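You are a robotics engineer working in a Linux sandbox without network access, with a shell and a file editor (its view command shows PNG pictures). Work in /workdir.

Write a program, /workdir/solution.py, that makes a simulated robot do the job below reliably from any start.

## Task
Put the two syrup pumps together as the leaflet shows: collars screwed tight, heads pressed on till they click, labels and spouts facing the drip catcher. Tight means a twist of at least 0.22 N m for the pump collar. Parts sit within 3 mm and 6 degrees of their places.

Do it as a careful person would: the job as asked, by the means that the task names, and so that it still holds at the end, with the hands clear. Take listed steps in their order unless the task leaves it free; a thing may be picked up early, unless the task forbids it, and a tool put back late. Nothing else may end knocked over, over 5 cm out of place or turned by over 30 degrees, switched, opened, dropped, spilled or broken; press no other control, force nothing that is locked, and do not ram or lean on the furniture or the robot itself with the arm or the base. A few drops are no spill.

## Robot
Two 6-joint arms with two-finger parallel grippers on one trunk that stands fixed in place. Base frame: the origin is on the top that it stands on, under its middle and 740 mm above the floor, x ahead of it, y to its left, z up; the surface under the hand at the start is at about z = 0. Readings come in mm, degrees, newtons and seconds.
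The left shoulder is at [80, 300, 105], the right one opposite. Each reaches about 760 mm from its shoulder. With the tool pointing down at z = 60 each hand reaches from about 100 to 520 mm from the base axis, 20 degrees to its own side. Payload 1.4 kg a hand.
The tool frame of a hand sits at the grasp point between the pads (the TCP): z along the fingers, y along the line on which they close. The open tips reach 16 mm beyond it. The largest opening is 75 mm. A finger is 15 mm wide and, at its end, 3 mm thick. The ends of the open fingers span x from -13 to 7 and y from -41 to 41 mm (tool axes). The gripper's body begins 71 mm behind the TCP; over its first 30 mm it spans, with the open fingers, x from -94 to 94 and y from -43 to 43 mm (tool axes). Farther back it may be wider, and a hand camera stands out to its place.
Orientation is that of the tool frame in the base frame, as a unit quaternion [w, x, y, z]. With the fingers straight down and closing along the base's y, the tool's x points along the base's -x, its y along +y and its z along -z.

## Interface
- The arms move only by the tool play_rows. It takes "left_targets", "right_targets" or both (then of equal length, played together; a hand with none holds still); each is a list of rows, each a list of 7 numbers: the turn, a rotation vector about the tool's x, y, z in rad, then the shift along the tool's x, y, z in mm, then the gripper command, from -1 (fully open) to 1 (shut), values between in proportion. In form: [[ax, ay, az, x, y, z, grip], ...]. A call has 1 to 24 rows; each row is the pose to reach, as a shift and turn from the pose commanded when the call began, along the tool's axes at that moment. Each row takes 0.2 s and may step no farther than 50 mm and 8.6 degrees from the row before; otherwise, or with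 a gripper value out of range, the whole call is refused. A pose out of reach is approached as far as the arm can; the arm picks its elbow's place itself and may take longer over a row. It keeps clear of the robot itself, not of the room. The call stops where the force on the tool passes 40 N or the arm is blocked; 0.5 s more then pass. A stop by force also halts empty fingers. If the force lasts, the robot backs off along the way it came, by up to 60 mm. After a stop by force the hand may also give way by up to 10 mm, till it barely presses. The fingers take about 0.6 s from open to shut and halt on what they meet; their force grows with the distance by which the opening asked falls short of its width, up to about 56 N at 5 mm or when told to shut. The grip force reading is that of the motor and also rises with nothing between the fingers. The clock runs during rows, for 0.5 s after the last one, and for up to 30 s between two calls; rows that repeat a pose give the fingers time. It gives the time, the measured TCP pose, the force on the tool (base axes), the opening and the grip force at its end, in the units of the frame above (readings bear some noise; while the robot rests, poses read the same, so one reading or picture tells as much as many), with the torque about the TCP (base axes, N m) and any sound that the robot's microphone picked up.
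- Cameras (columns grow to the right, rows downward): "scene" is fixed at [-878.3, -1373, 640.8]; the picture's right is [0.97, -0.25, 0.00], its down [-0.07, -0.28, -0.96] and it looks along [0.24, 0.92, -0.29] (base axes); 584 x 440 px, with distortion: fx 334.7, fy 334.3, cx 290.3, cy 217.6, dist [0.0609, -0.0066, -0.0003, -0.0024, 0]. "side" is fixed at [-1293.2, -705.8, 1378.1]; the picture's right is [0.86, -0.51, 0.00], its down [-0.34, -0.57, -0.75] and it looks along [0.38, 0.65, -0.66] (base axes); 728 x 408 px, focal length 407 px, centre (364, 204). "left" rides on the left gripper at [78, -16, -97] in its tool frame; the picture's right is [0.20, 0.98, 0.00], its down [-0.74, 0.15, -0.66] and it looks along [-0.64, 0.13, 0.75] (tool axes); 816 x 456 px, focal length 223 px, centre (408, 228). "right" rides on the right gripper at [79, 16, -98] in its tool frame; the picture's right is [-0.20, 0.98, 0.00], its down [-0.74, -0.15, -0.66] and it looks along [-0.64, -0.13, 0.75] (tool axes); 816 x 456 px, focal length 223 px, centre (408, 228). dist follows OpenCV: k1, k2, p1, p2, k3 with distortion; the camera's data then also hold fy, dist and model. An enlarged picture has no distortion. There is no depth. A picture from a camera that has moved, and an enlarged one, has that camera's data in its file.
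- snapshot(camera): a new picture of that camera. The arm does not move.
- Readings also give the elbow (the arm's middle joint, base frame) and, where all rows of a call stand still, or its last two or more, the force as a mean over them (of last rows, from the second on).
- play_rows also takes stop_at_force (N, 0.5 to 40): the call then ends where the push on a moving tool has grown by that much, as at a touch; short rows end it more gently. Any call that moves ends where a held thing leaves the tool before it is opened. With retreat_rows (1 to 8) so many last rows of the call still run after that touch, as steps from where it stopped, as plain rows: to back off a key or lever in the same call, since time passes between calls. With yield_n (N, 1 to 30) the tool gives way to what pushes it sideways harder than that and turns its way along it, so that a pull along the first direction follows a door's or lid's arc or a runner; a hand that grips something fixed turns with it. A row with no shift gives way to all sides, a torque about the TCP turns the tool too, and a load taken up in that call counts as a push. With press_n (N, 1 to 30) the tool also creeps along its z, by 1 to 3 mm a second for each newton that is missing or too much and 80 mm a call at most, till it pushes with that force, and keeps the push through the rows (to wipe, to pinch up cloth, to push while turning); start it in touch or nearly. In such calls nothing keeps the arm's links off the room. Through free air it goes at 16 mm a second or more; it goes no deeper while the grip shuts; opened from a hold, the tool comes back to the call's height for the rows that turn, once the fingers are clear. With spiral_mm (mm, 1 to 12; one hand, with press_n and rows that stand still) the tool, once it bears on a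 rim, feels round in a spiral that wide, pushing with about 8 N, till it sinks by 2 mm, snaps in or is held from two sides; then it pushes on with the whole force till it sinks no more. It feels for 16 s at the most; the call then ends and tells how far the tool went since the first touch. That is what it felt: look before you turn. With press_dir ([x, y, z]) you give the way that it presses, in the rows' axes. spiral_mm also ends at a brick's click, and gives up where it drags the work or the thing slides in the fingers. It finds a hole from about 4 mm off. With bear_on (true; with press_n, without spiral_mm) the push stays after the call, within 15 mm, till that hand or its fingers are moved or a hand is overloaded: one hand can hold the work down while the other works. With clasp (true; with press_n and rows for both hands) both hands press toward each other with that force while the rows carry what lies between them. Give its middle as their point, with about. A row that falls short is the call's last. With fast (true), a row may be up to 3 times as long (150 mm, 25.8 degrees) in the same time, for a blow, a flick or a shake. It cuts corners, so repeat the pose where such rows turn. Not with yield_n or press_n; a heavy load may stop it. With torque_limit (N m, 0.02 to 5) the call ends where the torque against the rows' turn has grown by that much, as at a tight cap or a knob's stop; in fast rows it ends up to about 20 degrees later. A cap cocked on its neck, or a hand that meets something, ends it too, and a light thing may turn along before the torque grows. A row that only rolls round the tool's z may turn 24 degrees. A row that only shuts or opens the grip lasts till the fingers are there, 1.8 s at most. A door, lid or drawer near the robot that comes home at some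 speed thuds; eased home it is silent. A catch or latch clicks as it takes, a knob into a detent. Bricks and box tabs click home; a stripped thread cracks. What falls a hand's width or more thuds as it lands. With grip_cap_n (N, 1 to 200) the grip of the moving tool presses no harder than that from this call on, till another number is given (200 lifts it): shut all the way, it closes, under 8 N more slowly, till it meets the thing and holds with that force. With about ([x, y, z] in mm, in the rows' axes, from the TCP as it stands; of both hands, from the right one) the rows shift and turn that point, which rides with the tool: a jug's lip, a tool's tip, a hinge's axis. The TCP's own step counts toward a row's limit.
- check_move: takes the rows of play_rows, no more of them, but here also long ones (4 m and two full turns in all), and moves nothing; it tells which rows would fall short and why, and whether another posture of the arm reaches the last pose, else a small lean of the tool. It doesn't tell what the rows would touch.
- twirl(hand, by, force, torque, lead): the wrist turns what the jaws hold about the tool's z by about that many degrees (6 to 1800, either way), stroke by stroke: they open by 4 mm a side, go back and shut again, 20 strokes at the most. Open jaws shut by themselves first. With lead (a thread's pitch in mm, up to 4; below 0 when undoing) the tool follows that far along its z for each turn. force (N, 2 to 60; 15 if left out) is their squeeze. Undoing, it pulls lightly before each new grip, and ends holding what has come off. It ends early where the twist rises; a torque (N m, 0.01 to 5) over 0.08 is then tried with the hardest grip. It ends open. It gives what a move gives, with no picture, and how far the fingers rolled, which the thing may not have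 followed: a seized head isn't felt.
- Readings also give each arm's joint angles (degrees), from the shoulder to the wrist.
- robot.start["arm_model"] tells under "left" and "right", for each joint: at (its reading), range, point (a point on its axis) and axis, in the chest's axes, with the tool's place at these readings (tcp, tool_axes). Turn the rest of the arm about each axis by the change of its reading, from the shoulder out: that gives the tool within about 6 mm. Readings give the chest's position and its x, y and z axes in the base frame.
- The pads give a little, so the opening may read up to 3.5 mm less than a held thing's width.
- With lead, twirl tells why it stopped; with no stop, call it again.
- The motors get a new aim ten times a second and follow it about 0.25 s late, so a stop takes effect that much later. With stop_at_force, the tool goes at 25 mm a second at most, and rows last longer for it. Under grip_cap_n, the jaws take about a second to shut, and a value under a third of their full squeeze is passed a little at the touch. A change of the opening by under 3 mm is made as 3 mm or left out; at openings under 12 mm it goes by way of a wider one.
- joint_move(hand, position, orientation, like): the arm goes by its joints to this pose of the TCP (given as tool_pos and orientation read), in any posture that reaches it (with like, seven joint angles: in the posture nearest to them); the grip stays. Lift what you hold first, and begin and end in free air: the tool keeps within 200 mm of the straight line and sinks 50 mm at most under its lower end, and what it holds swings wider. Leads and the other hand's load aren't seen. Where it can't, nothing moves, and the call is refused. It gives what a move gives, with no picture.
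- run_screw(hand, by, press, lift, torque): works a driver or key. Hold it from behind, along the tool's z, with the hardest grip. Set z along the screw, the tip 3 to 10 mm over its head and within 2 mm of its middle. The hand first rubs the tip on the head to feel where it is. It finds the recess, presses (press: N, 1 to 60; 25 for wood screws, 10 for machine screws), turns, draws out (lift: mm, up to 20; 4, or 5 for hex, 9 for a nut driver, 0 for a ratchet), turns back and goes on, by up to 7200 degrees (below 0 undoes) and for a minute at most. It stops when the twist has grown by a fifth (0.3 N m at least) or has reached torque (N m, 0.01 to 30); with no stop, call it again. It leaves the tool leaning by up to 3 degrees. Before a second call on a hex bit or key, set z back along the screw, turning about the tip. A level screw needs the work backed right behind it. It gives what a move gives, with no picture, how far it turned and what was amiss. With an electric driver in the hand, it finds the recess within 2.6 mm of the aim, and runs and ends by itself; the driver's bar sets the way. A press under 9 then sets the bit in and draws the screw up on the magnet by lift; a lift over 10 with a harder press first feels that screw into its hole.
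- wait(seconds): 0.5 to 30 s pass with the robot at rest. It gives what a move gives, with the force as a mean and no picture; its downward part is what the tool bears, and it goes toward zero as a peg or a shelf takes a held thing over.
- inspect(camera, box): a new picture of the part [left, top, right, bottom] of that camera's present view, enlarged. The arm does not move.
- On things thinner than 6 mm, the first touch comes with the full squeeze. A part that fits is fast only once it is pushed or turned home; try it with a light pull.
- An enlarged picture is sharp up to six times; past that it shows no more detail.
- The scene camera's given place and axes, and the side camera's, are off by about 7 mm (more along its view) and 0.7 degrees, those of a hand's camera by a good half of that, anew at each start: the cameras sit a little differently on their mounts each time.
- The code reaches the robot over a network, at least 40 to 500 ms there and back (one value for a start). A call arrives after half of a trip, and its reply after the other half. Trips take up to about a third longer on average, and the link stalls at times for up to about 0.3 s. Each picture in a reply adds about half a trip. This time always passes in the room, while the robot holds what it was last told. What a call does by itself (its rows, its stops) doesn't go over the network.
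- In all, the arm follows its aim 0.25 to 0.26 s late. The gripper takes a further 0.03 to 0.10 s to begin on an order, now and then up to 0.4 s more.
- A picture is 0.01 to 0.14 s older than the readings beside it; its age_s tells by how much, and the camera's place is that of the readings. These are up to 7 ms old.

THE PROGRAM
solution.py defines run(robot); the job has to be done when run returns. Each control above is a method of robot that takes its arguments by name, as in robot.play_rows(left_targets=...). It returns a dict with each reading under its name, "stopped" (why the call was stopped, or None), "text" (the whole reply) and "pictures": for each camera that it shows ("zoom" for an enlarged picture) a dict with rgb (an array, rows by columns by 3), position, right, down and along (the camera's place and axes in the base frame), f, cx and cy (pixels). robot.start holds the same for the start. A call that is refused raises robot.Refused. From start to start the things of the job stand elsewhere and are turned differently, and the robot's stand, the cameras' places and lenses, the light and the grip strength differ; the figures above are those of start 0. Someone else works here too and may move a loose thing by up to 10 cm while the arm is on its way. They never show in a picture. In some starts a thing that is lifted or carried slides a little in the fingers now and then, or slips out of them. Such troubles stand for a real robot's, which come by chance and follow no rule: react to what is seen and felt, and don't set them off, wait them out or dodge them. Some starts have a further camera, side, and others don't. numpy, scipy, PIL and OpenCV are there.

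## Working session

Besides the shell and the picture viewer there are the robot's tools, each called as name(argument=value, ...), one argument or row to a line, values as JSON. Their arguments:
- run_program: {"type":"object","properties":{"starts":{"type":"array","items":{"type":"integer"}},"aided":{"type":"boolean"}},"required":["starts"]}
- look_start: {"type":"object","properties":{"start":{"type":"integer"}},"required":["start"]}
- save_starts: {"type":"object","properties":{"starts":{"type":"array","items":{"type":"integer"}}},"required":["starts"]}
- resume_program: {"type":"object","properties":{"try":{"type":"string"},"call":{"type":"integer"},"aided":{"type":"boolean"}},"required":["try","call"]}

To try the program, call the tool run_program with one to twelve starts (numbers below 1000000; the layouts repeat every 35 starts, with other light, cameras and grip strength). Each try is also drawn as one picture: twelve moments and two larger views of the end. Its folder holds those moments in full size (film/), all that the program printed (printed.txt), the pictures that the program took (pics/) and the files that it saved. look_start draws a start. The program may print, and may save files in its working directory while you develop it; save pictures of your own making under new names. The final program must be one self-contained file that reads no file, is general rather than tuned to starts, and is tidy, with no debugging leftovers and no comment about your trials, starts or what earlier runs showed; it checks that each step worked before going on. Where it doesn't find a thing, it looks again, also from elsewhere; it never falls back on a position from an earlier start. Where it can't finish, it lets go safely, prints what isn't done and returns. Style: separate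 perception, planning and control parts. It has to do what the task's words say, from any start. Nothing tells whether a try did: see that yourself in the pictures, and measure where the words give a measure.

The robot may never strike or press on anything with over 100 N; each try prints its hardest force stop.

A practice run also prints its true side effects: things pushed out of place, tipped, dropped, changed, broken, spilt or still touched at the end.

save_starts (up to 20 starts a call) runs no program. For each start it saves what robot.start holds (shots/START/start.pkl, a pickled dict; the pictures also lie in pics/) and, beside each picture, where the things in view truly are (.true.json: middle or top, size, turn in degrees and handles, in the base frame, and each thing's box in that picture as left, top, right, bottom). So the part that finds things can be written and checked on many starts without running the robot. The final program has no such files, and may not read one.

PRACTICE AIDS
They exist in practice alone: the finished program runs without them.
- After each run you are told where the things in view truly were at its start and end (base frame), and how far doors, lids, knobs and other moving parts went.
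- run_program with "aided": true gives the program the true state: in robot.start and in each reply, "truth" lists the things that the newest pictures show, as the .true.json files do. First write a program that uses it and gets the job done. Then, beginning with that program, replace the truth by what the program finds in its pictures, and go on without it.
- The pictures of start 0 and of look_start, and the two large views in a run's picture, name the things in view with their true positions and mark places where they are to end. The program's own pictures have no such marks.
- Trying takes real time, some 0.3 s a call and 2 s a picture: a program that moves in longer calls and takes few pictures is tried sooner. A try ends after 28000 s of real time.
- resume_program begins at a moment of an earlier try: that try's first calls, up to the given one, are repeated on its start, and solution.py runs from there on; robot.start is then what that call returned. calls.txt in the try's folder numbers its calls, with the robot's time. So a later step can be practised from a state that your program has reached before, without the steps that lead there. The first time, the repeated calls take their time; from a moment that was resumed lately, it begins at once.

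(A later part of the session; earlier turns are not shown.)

```bash
cd /workdir && cat src/k_arm.py devlog.py res.sh exp9.py exp8.py edit.py
```

```text
# ======================================================================================
# Control: moving an arm and taking pictures
# ======================================================================================


class Setback(Exception):
    """A step didn't go as planned; the text says how."""


class Unreachable(Setback):
    """A motion wasn't begun, for want of a way to its end."""


class Mislaid(Setback):
    """A thing isn't where it was taken to be."""

    def __init__(self, thing, text):
        super().__init__(text)
        self.thing = thing


class Arm:
    """One arm: its latest readings, what it holds, and motions given as true poses of the tool.

    aim is the pose last commanded. The joints are soft, so fine motions command them a little
    beyond their goal (lead), and how far they stay behind their aim tells how hard they press.
    load is the pose of the held thing in the tool frame, twist the torque on the tool about the vertical.
    """

    def __init__(self, robot, model):
        self.robot, self.model, self.hand = robot, model, model.hand
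        self.grip, self.play, self.joints, self.lead = -1.0, 0.0, None, np.zeros(6)
        self.held, self.load, self.hold, self.clicked = None, None, None, False
        self._read(robot.start)
        self.aim = self.reading

    def _read(self, reply, passed=()):
        w, x, y, z = reply[f"{self.hand}_orientation"]
        self.reading = pose(Rotation.from_quat([x, y, z, w]).as_matrix(), reply[f"{self.hand}_tool_pos"])
        before, self.joints = self.joints, joint_angles(self.hand, self.reading)
        if not np.isfinite(self.joints).all():
            self.joints = np.delete(reply[f"{self.hand}_joint angles"], 2)
        if before is not None:
            for swing in np.diff([before[0], *passed, self.joints[0]]):
                self.play = float(np.clip(self.play - swing / 0.12, -1, 1))
        self.opening, self.twist = reply[f"{self.hand}_opening"], reply[f"{self.hand}_wrist_torque"][2]
        self.clicked |= any(sound in str(reply.get("heard")) for sound in ("click", "snap"))
        if self.held:
            self.held.pose = self.tool @ self.load

    @property
    def tool(self):
        return self.model.tool(self.joints, self.play)

    @property
    def eye(self):
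        return apply(self.tool, self.model.mount()[:3, 3])

    def is_at(self, joints):
        return np.abs(self.joints - joints).max() < 5

    def bodies(self):
        return arm_bodies(self.hand, self.joints, self.tool, self.opening)

    def force(self):
        """The force at the pads that best explains how far the joints stay behind their aim."""
        lag = np.nan_to_num(joint_angles(self.hand, self.aim) - self.joints)
        give = levers(self.hand, self.joints, PAD)[:, :3] / JOINT_STIFFNESS[:, None]
        return np.linalg.lstsq(give / JOINT_STICKING[:, None], lag / JOINT_STICKING, rcond=None)[0]

    def _call(self, control, **arguments):
        try:
            return control(**arguments)
        except self.robot.Refused as refusal:
            raise Setback(f"the robot refused a call: {refusal}") from refusal

    def _play(self, readings, **options):
        """Plays one call through tool poses as the motors read them."""
        steps = inverse(self.aim) @ readings
        rows = np.column_stack([np.radians(rotation_vector(steps[:, :3, :3])), steps[:, :3, 3],
                                np.full(len(steps), self.grip)])
        reply = self._call(self.robot.play_rows, **{f"{self.hand}_targets": rows.tolist()}, **options)
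        swings = joint_angles(self.hand, readings)[:, 0]
        self._read(reply, [] if reply["stopped"] else swings[np.abs(swings - swings[-1]) > 0.5])
        short = "out of reach" in reply["text"] and norm(difference(readings[-1], self.reading) * (3, 3, 3, 1, 1, 1)) > 6
        self.aim = self.reading if reply["stopped"] or short else readings[-1]
        if self.held and (self.opening < self.hold.width - 6 or "left the tool" in (reply["stopped"] or "")):
            thing, self.held = self.held, None
            raise Mislaid(thing, f"the {thing.kind} slipped out of the fingers")
        if reply["stopped"] or short:
            raise Setback(f"the {self.hand} arm was held up: {reply['stopped'] or 'a pose was out of reach'}")

    def _trace(self, path, step, rest=1):
        """Commands the postures of a path, in rows of at most step mm, and rests for some rows."""
        poses = np.concatenate([self.aim[None], tool_pose(self.hand, np.asarray(path))])
        gaps = difference(poses[1:], poses[:-1])
        effort = np.maximum(norm(gaps[:, :3]) / min(step / 2, 7.8), norm(gaps[:, 3:]) / step) + 1e-6
        effort = np.concatenate([[0], np.cumsum(effort)])
        marks = np.linspace(0, effort[-1], int(effort[-1]) + 2)[1:]
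        index = np.clip(np.searchsorted(effort, marks) - 1, 0, len(gaps) - 1)
        rows = [blend(poses[k], poses[k + 1], (mark - effort[k]) / (effort[k + 1] - effort[k]))
                for k, mark in zip(index, marks)]
        for part in np.array_split(np.array(rows + rows[-1:] * rest), (len(rows) + rest - 1) // 24 + 1):
            self._play(part)

    def follow(self, path):
        """Travels through free air along a path of postures."""
        self.lead = np.zeros(6)
        self._trace(path[1:], 22.0 if self.held else 36.0, rest=2)

    def _postures(self, tools):
        path = self.model.motor_angles(tools, self.play)
        if joint_margin(path).min() < -0.5:
            raise Unreachable(f"the {self.hand} arm can't reach the pose")
        return path

    def through(self, tools, step=12.0, force=(0.0, 0.0, 0.0), point=PAD):
        """Moves through poses, and leans on the joints so that they exert a force at a point of the tool."""
        leaning = levers(self.hand, self.joints, point)[:, :3] @ force / JOINT_STIFFNESS
        self._trace(self._postures(tools) + self.lead + leaning, step, rest=2)

    def line(self, tool, step=12.0):
        self.through(blend(self.tool, tool, np.linspace(0, 1, 7)[1:]), step)

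    def steer(self, tool, gain=0.7):
        """Adds to the lead what the tool falls short of a pose."""
        self.lead = np.clip(self.lead + gain * (self._postures(tool) - self._postures(self.tool)), -2.5, 2.5)

    def level_with(self, tool):
        """A pose moved to the tool's present height."""
        return moved(tool, (0, 0, self.tool[2, 3] - tool[2, 3]))

    def miss(self, tool, point=PAD):
        """How far a point of the tool, and what is near it, is from where a pose would put it."""
        error = difference(tool @ shift(*point), self.tool @ shift(*point))
        return np.hypot(norm(error[3:]), np.radians(norm(error[:3])) * 30)

    def settle(self, tool, tolerance=1.0, point=PAD):
        """Brings the tool, in free air, as near to a pose as the joints' friction allows."""
        if self.miss(tool) > 3:
            self.line(tool)
        for _ in range(5):
            if self.miss(tool, point) < tolerance:
                break
            self.steer(tool)
            self.through(tool[None])

    def lower(self, tool, push=3.0, steered=np.inf, step=3.0, point=PAD):
        """Lowers the tool to a pose below it, or till a push doesn't get it further; returns the height still to go.

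        It is steered sideways as long as it is higher than steered above that pose.
        """
        asked = left = self.tool[2, 3] - tool[2, 3]
        pushing = 0.0
        while left > 0.4 and pushing <= push:
            if left > steered and not pushing:
                self.steer(self.level_with(tool))
            asked = left - 2.5 if pushing else max(asked - min(step, max(left, 1.5)), left - step - 2.5)
            self.through(moved(tool, (0, 0, asked))[None], 8.0, (0, 0, -pushing), point)
            before, left = left, self.tool[2, 3] - tool[2, 3]
            note('  lower left %.1f asked %.1f push %.1f side %s strain %s' % (left, asked, pushing, (self.tool - tool)[:2, 3], self.force()))
            pushing = pushing + 1.5 if before - left < 0.9 and left - asked > 1.5 else max(pushing - 1.5, 0.0)
        return left

    def wiggle(self, radius=4.0):
        """Circles and rocks the tool a little, while it goes on pressing."""
        angles = np.linspace(0, 4 * np.pi, 17)[1:]
        sizes = radius * np.sin(angles / 4)[:, None] ** 0.5
        offsets = np.column_stack([0 * angles, 0 * angles, 0.4 * np.sin(1.5 * angles), np.cos(angles), np.sin(angles), 0 * angles])
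        aims = np.array([displaced(self.aim, self.aim[:3, 3], offset) for offset in offsets * np.nan_to_num(sizes)])
        self._play(np.concatenate([aims, [self.aim] * 2]))

    def relax(self):
        """Takes back whatever the arm presses with."""
        self.lead = np.zeros(6)
        self._trace(self.joints[None], 8.0)

    def open(self, opening):
        self.grip, self.held = max(1 - 2 * opening / FULL_OPENING, -1.0), None
        self._play(self.aim[None])

    def shut(self, force):
        self.grip = 1.0
        self._play(self.aim[None], grip_cap_n=force)

    def view(self, box=None):
        """A picture of the hand camera: the whole of it, or a box enlarged."""
        if box is None:
            picture = self._call(self.robot.snapshot, camera=self.hand)["pictures"][self.hand]
        else:
            picture = self._call(self.robot.inspect, camera=self.hand, box=box.tolist())["pictures"]["zoom"]
        axes = np.column_stack([picture["right"], picture["down"], picture["along"]])
        camera = pose(Rotation.from_matrix(axes).as_matrix(), picture["position"])
        joints = joint_angles(self.hand, camera @ inverse(CAMERA_MOUNT[self.hand]))
        return View(self.hand, np.ascontiguousarray(picture["rgb"], np.uint8), picture["f"],
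                    np.array([picture["cx"], picture["cy"]]) - 0.5, joints, self.play, self.opening,
                    self.model.camera(joints, self.play), self.model.mount())

# ---------------------------------------------------------------- dev only
import pickle as _pk, time as _tm, traceback as _tb, base64 as _b64
np.set_printoptions(precision=1,suppress=True,linewidth=170)
_T=[0];_R=[None];_N=[]
class Logged:
    def __init__(s,robot,n=0):
        s._r=robot;s.start=robot.start;s.Refused=robot.Refused;s.log=[];s.n=n;s._rec('start',{},robot.start);_R[0]=s
    def _rec(s,name,kw,r):
        d={k:v for k,v in r.items() if k!='pictures'};d['pictures']={}
        for c,p in r.get('pictures',{}).items():
            d['pictures'][c]={k:v for k,v in p.items() if k!='rgb'}
            cv2.imwrite(f'im{s.n:04d}{c}.png',p['rgb'][...,::-1])
        s.log.append((s.n,name,kw,d));s.n+=1;s.last=r;_T[0]=r.get('time',_T[0])
        for l in r.get('text','').split('\n'):
            if any(w in l.lower() for w in('sound','click','thud','crack','heard','microphone')): note('SOUND '+l[:150])
    def __getattr__(s,name):
        def call(**kw):
            r=getattr(s._r,name)(**kw);s._rec(name,kw,r);return r
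        return call
    def save(s): _pk.dump(s.log,open('log.pkl','wb'));_pk.dump(_N,open('fits.pkl','wb'))
def _vd(v):
    n=[e[0] for e in _R[0].log if e[3]['pictures']][-1] if not hasattr(v,'n') else v.n
    return dict(n=n,hand=v.hand,focal=v.focal,centre=v.centre,joints=v.joints,play=v.play,opening=v.opening,camera=v.camera,mount=v.mount)
_view=Arm.view
def _numbered(self,box=None):
    v=_view(self,box);v.n=_R[0].n-1;return v
Arm.view=_numbered
def note(text,thing=None,fit=None,views=(),others=(),axes=None):
    R=_R[0]
    if R is None: return
    if fit is not None:
        d=difference(pose(fit.pose[:3,:3],apply(fit.pose,thing.shape.middle)),pose(thing.pose[:3,:3],thing.middle))
        if axes is not None: d=np.r_[d[:3]@axes[:3,:3],d[3:]@axes[:3,:3]]
        _N.append(dict(text=text,kind=thing.kind,before=thing.pose.copy(),pose=fit.pose,support=fit.support,views=[_vd(v) for v in views],others=[(o.kind,o.pose.copy()) for o in others if hasattr(o,'kind')]))
        text='#%d %s %s s%.2f n%d d%s at %s'%(len(_N)-1,text,thing.kind,fit.support,fit.seen,d,fit.pose[:3,3])
    open('notes.txt','a').write('%d t%.0f %s\n'%(R.n-1,_T[0],text))
def checkpoint(job,name):
    rig=job.rig;S=rig.scene;T=S.things+S.lost
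    st=dict(n=_R[0].n-1,models={h:m.values for h,m in rig.models.items()},things=[(t.kind,t.pose,t.fitted) for t in T],labels=[t.label_known for t in T],lost=len(S.lost),heights=np.int8(S.clutter.shape.heights),extent=S.extent,
        pumps=[({r:T.index(t) for r,t in p.parts.items()},p.heights,p.clicked) for p in job.pumps],
        arms={h:dict(joints=a.joints,opening=a.opening,hold=a.hold and a.hold.__dict__,grip=a.grip,play=a.play,aim=a.aim,lead=a.lead,load=a.load,held=T.index(a.held) if a.held else None) for h,a in rig.arms.items()},name=name)
    _pk.dump(st,open(f'state_{name}.pkl','wb'));note('CHECKPOINT %s'%name);_R[0].save()
def restore(job,st):
    rig=job.rig;S=rig.scene
    for h,v in st['models'].items(): rig.models[h].values=v
    T=[Thing(SHAPES[k],p,k,f,l) for (k,p,f),l in zip(st['things'],st['labels'])];S.things,S.lost=T[:len(T)-st['lost']],T[len(T)-st['lost']:];S.clutter=Body(Relief(np.float64(st['heights']),2*CELL),shift(*WORK_AREA[0]));S.extent=st['extent']
    for p,(parts,heights,clicked) in zip(job.pumps,st['pumps']): p.parts,p.heights,p.clicked={r:T[i] for r,i in parts.items()},heights,clicked
    for h,d in st['arms'].items():
        a=rig.arms[h];a.grip,a.play,a.aim,a.lead,a.load=d['grip'],d['play'],d['aim'],d['lead'],d['load'];a.hold=d['hold'] and Hold(**d['hold']);a.held=None if d['held'] is None else T[d['held']]
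HOOKS={}
def run(robot):
    st=_pk.loads(_b64.b64decode(STATE)) if 'STATE' in globals() else None
    R=Logged(robot,st['n'] if st else 0);job=Job(R);steps=job.steps();first=0
    if st: restore(job,st);first=st['name']+1
    def wrapped(k,name,f):
        def g():
            note('STEP %d %s'%(k,name));f();checkpoint(job,k)
            if k in HOOKS: HOOKS[k](job)
        return name,g
    job.steps=lambda:[wrapped(k,*s) for k,s in enumerate(steps)][first:globals().get('LAST',99)+1]
    try:
        if 'first' in HOOKS: HOOKS['first'](job)
        job.run()
    except Exception as e:
        note(_tb.format_exc());print('CRASH',repr(e)[:200])
    finally:
        note('cpu %.0f'%_tm.process_time());R.save()
#!/bin/bash
# usage: res.sh run checkpoint [exp file]  -> builds solution.py that resumes there; prints the call number
cd /workdir; python3 - "$1" "$2" <<'P'
import sys,pickle,base64
b=open(f'runs/{sys.argv[1]}/state_{sys.argv[2]}.pkl','rb').read();open('/tmp/state.py','w').write('STATE=%r\n'%base64.b64encode(b).decode());print('call',pickle.loads(b)['n'])
P
./build.sh devlog.py /tmp/state.py $3
def _bores(job):
    for pump in job.pumps:
        seat=job.seat(pump);arm=job.rig.look_at(apply(seat,UP*152),[],distance=130.0,elevations=(84,90))
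        if arm: job.locate(pump,("barrel",),arm);note('EMPTY BORE')
HOOKS[5]=_bores
def run(robot):
    rig=Rig(robot);out=[];rng=np.random.default_rng(int(abs(robot.start['left_tool_pos'][0])*10))
    for hand,arm in rig.arms.items():
        arm.line(pose(turn(1,-25)@TOOL_DOWN,(340,300*SIDE[hand],235)),30.0);rig.park(arm)
    for opening in (75,45,22):
      for hand,arm in rig.arms.items():
        arm.open(opening);sp=Space(arm.model,[],opening);n=0;pts=hand_points(opening)[0]
        while n<190:
            T=upright(rng.uniform(-10,210),rng.uniform(-480,480),rng.uniform(8,45),rng.uniform(0,360))@pose(turn(1,rng.uniform(-55,55))@turn(0,rng.uniform(-8,8))@TOOL_DOWN)
            W=np.array([T@shift(z=-b) for b in (110,80,55,27,0)]);Q=joint_angles(hand,W)
            if joint_margin(Q).min()<2 or np.abs(np.diff(Q,axis=0)).max()>30: continue
            if sp._own_clearance(Q).min()<0: continue
            P=apply(T,pts);d=min(b.distance(P).min() for b in ROBOT_BASE)
            if P[:,2].min()<0 or not -5<d<75: continue
            S=inverse(arm.aim)@np.concatenate([tool_pose(hand,np.linspace(arm.joints,Q[0],9)[1:-1]),W])
            rows=np.c_[np.radians(rotation_vector(S[:,:3,:3])),S[:,:3,3],np.full(len(S),arm.grip)]
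            try: t=robot.check_move(**{hand+'_targets':rows.tolist()})['text']
            except robot.Refused as e: t='REFUSED '+str(e)
            out.append((hand,opening,T,t));n+=1
        _pk.dump(out,open('checks.pkl','wb'))
def sub(p,*pairs):
    p='/workdir/src/'+p;s=open(p).read()
    for a,b in zip(pairs[::2],pairs[1::2]):
        assert s.count(a)==1,(p,a[:60],s.count(a));s=s.replace(a,b)
    open(p,'w').write(s)
def between(p,a,b,new):
    p='/workdir/src/'+p;s=open(p).read();i=s.index(a);j=s.index(b,i) if b else len(s);open(p,'w').write(s[:i]+new+s[j:])
```

```bash
cd /workdir && cat src/h_grasps.py
```

```text
# ======================================================================================
# Planning: grasps, ways to a part's place, and places to look from
# ======================================================================================

PAD = np.array([-3.0, 0.0, 8.0])
SPARE_OPENING, APPROACH, LIFT, SHOVE_GAP, REGRASP_COST = 16.0, 55.0, 25.0, 14.0, 3.0
EASY_SPOT = np.array([350.0, 0.0, 0.0])
ALL_ROUND, ALL_TILTS = range(0, 360, 15), range(-180, 180, 10)


@dataclass(frozen=True, eq=False)
class Hold:
    """A place where the pads may close on a part, given in a frame on that part.

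    The pads' middle is at least at height, and the fingertips reach down to lowest at most. The hand
    comes from any of the turns about the frame's z, tilted from that axis by any of the tilts.
    """
    width: float
    height: float
    lowest: float
    turns: tuple = ALL_ROUND
    tilts: tuple = ALL_TILTS
    offsets: tuple = (0,)
    cost: float = 0.0
    for_fitting: bool = True
    frame: np.ndarray = field(default_factory=pose)


JAR_HOLDS = [Hold(56, 98, 0, (0, 90, 180, 270), range(-30, 100, 10)),
             Hold(32.2, 0, 121, tilts=range(-30, 100, 10), cost=1.2),
             Hold(56, 72, 0, (0, 90, 180, 270), range(40, 140, 10), cost=0.3, for_fitting=False)]
HOLDS = {
    "catcher": [Hold(53.2, 8, 3.5, (0, 180), range(-30, 50, 10), (-20, 0, 20)),
                Hold(53.2, 8, 3.5, (0, 180), range(-30, 50, 10), (-40, 40), cost=0.5),
                Hold(53.2, 8, 3.5, (0, 180), range(-60, 60, 10), (-62, 62), cost=2.0, for_fitting=False),
                Hold(53.2, 5, 0, (0, 180), range(150, 230, 10), (-40, 0, 40), for_fitting=False)],
    "brown jar": JAR_HOLDS,
    "honey jar": JAR_HOLDS,
    "barrel": [Hold(32.4, 119.5, 0, tilts=range(-180, 180, 5), offsets=(0, -4)),
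               *(Hold(22, height, 0, offsets=(0, -4), cost=1.0, for_fitting=False) for height in (68, 80, 95))],
    "spring": [Hold(14, 0, 14, offsets=(0, -3)), Hold(14, 0, 14, offsets=(-6,), cost=1.5)],
    "plunger": [Hold(8, 0, 50, offsets=(0, -3)), Hold(8, 0, 50, offsets=(-6,), cost=1.5),
                Hold(15.8, 10, 0, offsets=(0, -3), cost=1.0, for_fitting=False)],
    "collar": [Hold(42, 16, 10)],
    "head": [Hold(28, 20, 11, range(0, 360, 10)),
             Hold(18, 4, 0, cost=1.0, for_fitting=False),
             Hold(7.1, 35, 0, tilts=range(40, 140, 10), offsets=(0, -4), cost=1.5, for_fitting=False, frame=SPOUT.frame)],
}


@dataclass(frozen=True, eq=False)
class Grasp:
    """A tool pose in a part's frame. Grasps of one family differ only by the part's symmetry."""
    pose: np.ndarray
    hold: Hold
    family: int = 0
    cost: float = 0.0


def grasp_pose(height, azimuth, tilt, offset=0.0):
    """The tool pose that puts the pads' middle on a point of a part's x-z plane."""
    return pose(turn(2, azimuth)) @ shift(offset, 0, height) @ pose(turn(1, -np.asarray(tilt)) @ TOOL_DOWN) @ shift(*-PAD)


def tip_depth(tilt):
    """How far the fingertips reach below the pads' middle."""
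    return 10 * abs(np.sin(np.radians(tilt))) + 8 * np.cos(np.radians(tilt))


def symmetry(kind):
    """The turn about its z after which a part serves alike; 0 if any turn will do."""
    return 360 if kind in JARS else LOOKS[kind].period


def alike_grasps(kind, grasp):
    return [replace(grasp, pose=pose(turn(2, angle)) @ grasp.pose) for angle in np.arange(0, 360, symmetry(kind) or 7.5)]


@lru_cache(maxsize=None)
def grasps_of(kind):
    """All grasps of a kind in which the hand touches the part with its pads alone."""
    period, families, grasps = symmetry(kind), {}, []
    for hold in HOLDS[kind]:
        shut, room = hand_points(round(hold.width + 1))
        wide = hand_points(round(hold.width + SPARE_OPENING))[0]
        points = np.vstack([shut] + [wide - (0, 0, back) for back in (0, 12, 24)])
        for azimuth, tilt, offset in itertools.product(hold.turns, hold.tilts, hold.offsets):
            frame = hold.frame @ grasp_pose(max(hold.height, hold.lowest + tip_depth(tilt)), azimuth, tilt, offset)
            if (SHAPES[kind].distance(apply(frame, points)) - np.tile(room, 4) * (points[:, 2] < -70)).min() > -0.3:
                family = families.setdefault((hold, tilt, offset, period and azimuth % period), len(families))
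                grasps.append(Grasp(frame, hold, family, hold.cost + abs(offset) / 100))
    return grasps


@dataclass
class Place:
    """Where a part is to rest.

    It is brought down from rise above that and let go at drop above it, by jaws that open by spare.
    """
    pose: np.ndarray
    drop: float = 0.0
    rise: float = LIFT
    final: bool = False
    spare: float = SPARE_OPENING


@dataclass
class Move:
    """One carrying of a part: with which hand and grasp, and to which place.

    If that place is in mid-air, onward is the move with which the other hand takes over.
    """
    hand: str
    grasp: Grasp
    place: Place
    onward: "Move" = None


def lift_to_free(scene, thing):
    """How far a thing has to be lifted straight up to be out of whatever it is in."""
    for lift in np.arange(LIFT, 180, 10):
        lifted = Body(thing.shape, moved(thing.pose, UP * (lift - 8)))
        if all(max(overlap(lifted, other), overlap(other, lifted)) < 0.5 for other in scene.others(thing)):
            break
    return lift


def posture_cost(hand, joints):
    """How unwelcome postures are: near a joint's end, stretched, in the wrist's dead point or loose at the shoulder."""
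    slack = 1 - ramp(np.abs(gravity_torques(hand, np.nan_to_num(joints))[..., 1]), 0.6, 1.5)
    return (3 * (1 - ramp(joint_margin(joints), 2, 14)) ** 2 + 2 * (1 - ramp(joints[..., 2], 24, 50)) ** 2
            + 3 * ramp(np.abs(joints[..., 4] - 90), 50, 88) ** 2 + 0.5 * slack)


def crowding_cost(space, joints):
    """How unwelcome postures (N, stations, 6) are for their nearness to things and to the table."""
    least, lowest = (values.reshape(joints.shape[:2]).min(1) for values in space.survey(joints.reshape(-1, 6), 12.0))
    cost = 4 * (1 - ramp(least, 0, 12)) ** 2 + 7 * (1 - ramp(lowest, -2, 4)) ** 2
    return np.where((least > 0.8) & (lowest > -2), cost, np.inf)


def station_costs(space, stations):
    """How unwelcome sequences (N, stations) of tool poses are; infinite where one can't be followed."""
    joints, costs = space.postures(stations), np.full(len(stations), np.inf)
    smooth = np.abs(joints - joints[:, :1]).max((1, 2)) < 50
    if smooth.any():
        costs[smooth] = posture_cost(space.model.hand, joints[smooth]).max(1) + crowding_cost(space, joints[smooth])
    return costs


def dislike(hand, grasps, shunned):
    """For grasp poses: an added cost for being like those of some moves that went wrong."""
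    gaps = [norm(difference(grasps, move.grasp.pose)) for move in shunned if move.hand == hand]
    return sum(4 * np.exp(-(gap / 30) ** 2) for gap in gaps)


def hidden_from(eyes, point, occluders):
    """Which eyes can't see a point."""
    probes = point + (eyes[:, None] - point) * np.linspace(0.1, 1, 24)[:, None]
    near = [other for other in occluders if norm(other.middle - point) < other.shape.radius + 300]
    return np.any([np.zeros(len(eyes), bool)] + [other.distance(probes).min(1) < 1 for other in near], 0)


def can_share(shape, giving, taking):
    """Whether the hand of one move can see and grip a part while the hand of another holds it."""
    bodies = [Body(HAND_CAMERA, giving.grasp.pose)] + [
        body for spare in (0, SPARE_OPENING) for body in hand_bodies(giving.grasp.pose, giving.grasp.hold.width + spare)]
    points, room = hand_points(round(taking.grasp.hold.width + SPARE_OPENING))
    stations = [taking.grasp.pose @ shift(z=-back) for back in (0, APPROACH / 2, APPROACH)]
    eyes = (np.array(stations) @ CAMERA_MOUNT[taking.hand])[:, :3, 3]
    return (all((body.distance(apply(station, points)) - 3 * room).min() > 6 for station in stations for body in bodies)
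            and not hidden_from(eyes, shape.middle, bodies).any())


class Planner:
    """Chooses how to bring one thing to its place, by way of free spots on the table or the other hand if need be."""

    def __init__(self, scene, models, thing, grasps=None):
        self.scene, self.models, self.thing = scene, models, thing
        self.grasps, self.obstacles = grasps or grasps_of(thing.kind), scene.obstacles(thing)
        self.frames = np.array([grasp.pose for grasp in self.grasps])
        self.families = np.array([grasp.family for grasp in self.grasps])
        self.widths = np.array([grasp.hold.width for grasp in self.grasps])

    def costs(self, place, hand, slant=0.27):
        """For each grasp: the cost of gripping, or letting go of, the thing at a place.

        The line on which the jaws close may be off the level by an angle whose sine is slant.
        """
        tools = moved(place.pose @ self.frames, (0, 0, place.drop))
        stations = np.stack([tools, tools @ shift(z=-APPROACH / 2), tools @ shift(z=-APPROACH),
                             moved(tools, (0, 0, place.rise - place.drop))], 1)
        usable = (np.abs(tools[:, 2, 1]) < slant) & (tools[:, 2, 2] < 0.3) & (joint_margin(joint_angles(hand, tools)) > -3)
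        usable &= [grasp.hold.for_fitting or not place.final for grasp in self.grasps]
        costs = np.full(len(tools), np.inf)
        for width in np.unique(self.widths[usable]):
            space = Space(self.models[hand], self.obstacles, width + place.spare, floor=-99.0)
            index = np.flatnonzero(usable & (self.widths == width))
            costs[index] = station_costs(space, stations[index])
        index = np.flatnonzero(np.isfinite(costs))
        if not place.final:
            eyes = (stations[index, 2] @ CAMERA_MOUNT[hand])[:, :3, 3]
            occluders = [other for other in self.scene.others(self.thing) if other.kind != "drainer"]
            costs[index] += 2.0 * hidden_from(eyes, apply(place.pose, self.thing.shape.middle), occluders)
        return costs + 3 * np.abs(tools[:, 2, 1]) + 0.4 * (1 + tools[:, 2, 2])

    def _options(self, place, shunned=()):
        """For each hand and family: the least cost at a place, and the grasp that has it."""
        least = np.full((2, self.families.max() + 1), np.inf)
        which = np.zeros(least.shape, int)
        for row, hand in enumerate(HANDS):
            costs = self.costs(place, hand) + [grasp.cost / 2 for grasp in self.grasps] + dislike(hand, self.frames, shunned)
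            for index in np.argsort(-costs):
                least[row, self.families[index]], which[row, self.families[index]] = costs[index], index
        return least, which

    def free_spots(self, any_way_up=False):
        """Resting places for the thing with room around them, in no order."""
        kind, (low, high) = self.thing.kind, self.scene.extent
        for _ in range(3000):
            tilt = RANDOM.choice(LOOKS[kind].tilts) if any_way_up else LOOKS[kind].tilts[0]
            body = Body(self.thing.shape, resting(kind, tilt, *RANDOM.uniform(low, high), RANDOM.uniform(0, 360)))
            if all(other.distance(body.points[::4]).min() > 24 for other in self.obstacles
                   if norm(other.middle - body.middle) < other.shape.radius + body.shape.radius + 24):
                yield Place(body.pose)

    def best_tool(self, place, hand):
        """Of the planner's grasps, the tool pose that suits a place best, or None."""
        costs = np.minimum(self.costs(place, hand), 5 + self.costs(replace(place, drop=place.drop + 4), hand, 0.42))
        return place.pose @ self.frames[np.argmin(costs)] if np.isfinite(costs).any() else None

    def _move(self, start, end, place):
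        total = start[0] + end[0]
        row, family = np.unravel_index(np.argmin(total), total.shape)
        taken, left = self.grasps[start[1][row, family]], self.grasps[end[1][row, family]]
        return total.min(), Move(HANDS[row], taken, replace(place, pose=place.pose @ left.pose @ inverse(taken.pose)))

    def _start(self, lift):
        sunk = min(self.thing.points[:, 2].min(), 0.0)
        return Place(moved(self.thing.pose, UP * -sunk), rise=lift)

    def _meeting(self, giving, taking):
        """The cost and the pose of the best place in mid-air for the hands of two moves to meet."""
        frames = pose(Rotation.random(3000, RANDOM).as_matrix(), RANDOM.uniform((150, -160, 150), (460, 160, 400), (3000, 3)))
        for move in (giving, taking):
            frames = frames[joint_margin(joint_angles(move.hand, frames @ move.grasp.pose)) > 10]
        frames = frames[:30]
        if not len(frames):
            return np.inf, None
        costs, postures = frames[:, 2, 3] / 300, []
        for move in (giving, taking):
            space = Space(self.models[move.hand], self.obstacles, move.grasp.hold.width + SPARE_OPENING)
            stations = np.stack([frames @ move.grasp.pose @ shift(z=-back) for back in (0, APPROACH)], 1)
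            postures.append(space.postures(stations))
            costs += np.where(space.clearance(postures[-1]).min(1) > PATH_MARGIN, station_costs(space, stations), np.inf)
        for k in np.argsort(costs)[:np.isfinite(costs).sum()]:
            giver = link_bodies(giving.hand, postures[0][k, 0])
            if Space(self.models[taking.hand], giver, FULL_OPENING).clearance(postures[1][k]).min() > PATH_MARGIN:
                return costs[k], frames[k]
        return np.inf, None

    def _passing(self, shunned, places):
        """The cost and the move of the best way to one of some places on which the thing passes from hand to hand."""
        start, ways = self._start(lift_to_free(self.scene, self.thing)), []
        extra = np.array([grasp.cost for grasp in self.grasps])
        firsts = {hand: self.costs(start, hand) + extra + dislike(hand, self.frames, shunned) for hand in HANDS}
        for place in places:
            for taker, least in zip(HANDS, self._options(place)[0]):
                totals = firsts[OTHER[taker]][:, None] + least[self.families]
                pairs = np.argwhere(np.isfinite(totals) & (self.frames[:, :3, 2] @ self.frames[:, :3, 2].T < 0.2))
                order = np.argsort(totals[tuple(pairs.T)] + RANDOM.uniform(0, 4, len(pairs)))
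                for first, second in pairs[order[:250]]:
                    giving, taking = Move(OTHER[taker], self.grasps[first], start), Move(taker, self.grasps[second], place)
                    if can_share(self.thing.shape, giving, taking):
                        cost, frame = self._meeting(giving, taking)
                        if np.isfinite(cost):
                            ways.append((cost + totals[first, second], replace(giving, place=Place(frame, rise=0.0), onward=taking)))
            if ways:
                break
        return min(ways, key=lambda way: way[0], default=(np.inf, None))

    def nudge(self, goal, shunned):
        """The best move that shifts the thing to a nearby pose without lifting it, or None."""
        end = Place(goal, rise=0.0, final=True)
        cost, move = self._move(self._options(self._start(0.0), shunned), self._options(end), end)
        return move if np.isfinite(cost) else None

    def can_reach(self, place):
        return np.isfinite(self._options(place)[0]).any()

    def next_move(self, goal, shunned):
        """The first move of the cheapest way to the goal, or None. The like of shunned moves is avoided.

        A jar whose label hasn't been seen is first put on a free spot, and so is a thing that no way leads on from.
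        """
        start, end = self._options(self._start(lift_to_free(self.scene, self.thing)), shunned), self._options(goal)
        if np.isinf(start[0]).all():
            return None
        is_jar, stops = self.thing.kind in JARS, []
        best = (np.inf, None) if is_jar and not self.thing.label_known else self._move(start, end, goal)
        for count, spot in enumerate(self.free_spots()):
            if count == 25 and np.isinf(best[0]) and not is_jar:
                best = self._passing(shunned, [goal] + [stop[1].place for stop in stops if np.isfinite(stop[3])][:4])
                if best[1]:
                    break
            if best[0] < start[0].min() + end[0].min() + REGRASP_COST + count / 12 or count > 120:
                break
            options = self._options(spot)
            (before, move), after = self._move(start, options, spot), (options[0] + end[0]).min()
            before += norm((spot.pose - self.thing.pose)[:2, 3]) / 500
            ways = [(before + after + REGRASP_COST, move)]
            for other_before, other_move, other_options, other_after in stops:
                between = (options[0] + other_options[0]).min() + 2 * REGRASP_COST
                ways += [(before + between + other_after, move), (other_before + between + after, other_move)]
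            best = min([best] + ways, key=lambda way: way[0])
            stops.append((before, move, options, after))
        if np.isinf(best[0]):
            spots = itertools.islice(self.free_spots(self.thing.is_tumbled), 60)
            best = min([best] + [self._move(start, self._options(spot), spot) for spot in spots], key=lambda way: way[0])
        return best[1] if np.isfinite(best[0]) else None

    def freeing_push(self):
        """For a thing that can't be gripped where it is: the frame along whose y to push it, and how far; or None."""
        thing, options = self.thing, []
        points, frame = thing.points[::3], self._start(LIFT).pose
        centre = np.append(points[:, :2].mean(0), max(points[:, 2].min(), 0) + 3.5)
        for heading, length in itertools.product(range(0, 360, 20), (30, 70)):
            ahead = turn(2, heading)[:, 1]
            swept = points + np.linspace(0, length, 8)[:, None, None] * ahead
            room = np.min([other.distance(swept).min(1) for other in self.obstacles], 0)
            if room.min() > min(room[0] - 1, 8):
                behind = centre - np.arange(150)[:, None] * ahead
                near = np.min([thing.distance(behind + UP * rise) for rise in (0, 8, 16)], 0) < SHOVE_GAP
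                way = upright(*behind[np.flatnonzero(near).max(initial=0)], heading)
                cost = min(self._options(Place(moved(frame, ahead * length)))[0].min(), 20)
                options.append((cost + norm(centre + ahead * length - EASY_SPOT) / 200, way, length))
        for _, way, length in sorted(options, key=lambda option: option[0]):
            if best_shove(self.scene, self.models, thing, way, length + SHOVE_GAP):
                return way, length
        return None

    def can_carry(self, move, in_the_way):
        """Whether there is a way from where the thing rests to the place of a move."""
        space = Space(self.models[move.hand], self.obstacles + in_the_way, move.grasp.hold.width,
                      Body(self.thing.shape, inverse(move.grasp.pose)), keep_level=self.thing.is_standing_jar)
        ends = np.array([moved(self.thing.pose, UP * lift_to_free(self.scene, self.thing)),
                         moved(move.place.pose, UP * move.place.rise)])
        joints = space.model.motor_angles(ends @ move.grasp.pose)
        return np.isfinite(joints).all() and space.route(*joints) is not None


def best_stroke(models, obstacles, collar, shunned):
    """For turning a collar clockwise: a move with the first grasp, and the angle that it can sweep from there."""
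    hold, azimuths, options = HOLDS["collar"][0], np.arange(0, 360, 6), []
    for hand, tilt in itertools.product(HANDS, range(-20, 80, 10)):
        grasps = grasp_pose(max(hold.height, hold.lowest + tip_depth(tilt)), azimuths, tilt)
        tools = collar.pose @ grasps
        space = Space(models[hand], obstacles, hold.width + SPARE_OPENING)
        costs = station_costs(space, np.stack([tools, tools @ shift(z=-APPROACH)], 1)) + dislike(hand, grasps, shunned)
        joints = space.postures(tools)
        for first in np.flatnonzero(np.isfinite(costs)):
            for count in range(3, 24):
                swept = (first - np.arange(count + 1)) % len(azimuths)
                if not np.abs(np.diff(joints[swept], axis=0)).max() < 20:
                    break
                options.append((costs[swept].max() + 40 / count, hand, grasps[first], 6.0 * count))
    cost, hand, grasp, angle = min(options, key=lambda option: option[0], default=(np.inf, None, None, None))
    return (Move(hand, Grasp(grasp, hold), Place(collar.pose)), angle) if np.isfinite(cost) else None


def best_shove(scene, models, thing, start, length):
    """For pushing a thing along the y of a frame with the shut fingertips: the hand and its first tool pose."""
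    tools = np.array([start @ grasp_pose(tip_depth(tilt), azimuth, tilt)
                      for azimuth in ALL_ROUND for tilt in range(-30, 70, 10)])
    before = np.stack([tools, tools @ shift(z=-APPROACH), moved(tools, (0, 0, LIFT))], 1)
    pushing = np.stack([tools, moved(tools, start[:3, 1] * length)], 1)
    costs = np.array([station_costs(Space(models[hand], scene.obstacles(), 0.0), before)
                      + station_costs(Space(models[hand], scene.obstacles(thing), 0.0), pushing) for hand in HANDS])
    costs += 0.8 * (1 + tools[:, 2, 2]) + 2 * (1 - np.abs(tools[:, :3, 1] @ start[:3, 1]))
    row, index = np.unravel_index(np.argmin(costs), costs.shape)
    return (HANDS[row], tools[index]) if np.isfinite(costs[row, index]) else None


def viewpoints(space, start, point, occluders, facing=None, distance=200.0, elevations=(20, 70)):
    """Postures from which the camera shows a point, the most convenient first.

    facing is a level direction from the point toward the camera, if that matters.
    """
    count, hand = 1500, space.model.hand
    azimuth = RANDOM.uniform(0, 360, count) if facing is None else (
        np.degrees(np.arctan2(facing[1], facing[0])) + RANDOM.uniform(-60, 60, count))
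    sight = (turn(2, azimuth) @ turn(1, -90 - RANDOM.uniform(*elevations, count)) @ turn(2, RANDOM.uniform(0, 360, count)))
    off_middle = turn(1, RANDOM.uniform(-25, 25, count)) @ turn(0, -RANDOM.uniform(14, 26, count))
    cameras = pose(sight @ off_middle, point - sight[..., 2] * distance * RANDOM.uniform(0.85, 1.3, (count, 1)))
    joints = space.postures(cameras @ inverse(space.model.mount()))
    keep = np.flatnonzero(np.isfinite(joints).all(1))
    keep = keep[~hidden_from(cameras[keep, :3, 3], point, occluders)]
    keep = keep[space.clearance(joints[keep]) > 20]
    costs = posture_cost(hand, joints[keep]) + np.abs(joints[keep] - start).max(1) / 80
    if facing is not None:
        costs += 4 * (1 + unit(sight[keep, :2, 2]) @ facing[:2])
    return [(costs[k], joints[keep[k]]) for k in np.argsort(costs)[:6]]
```

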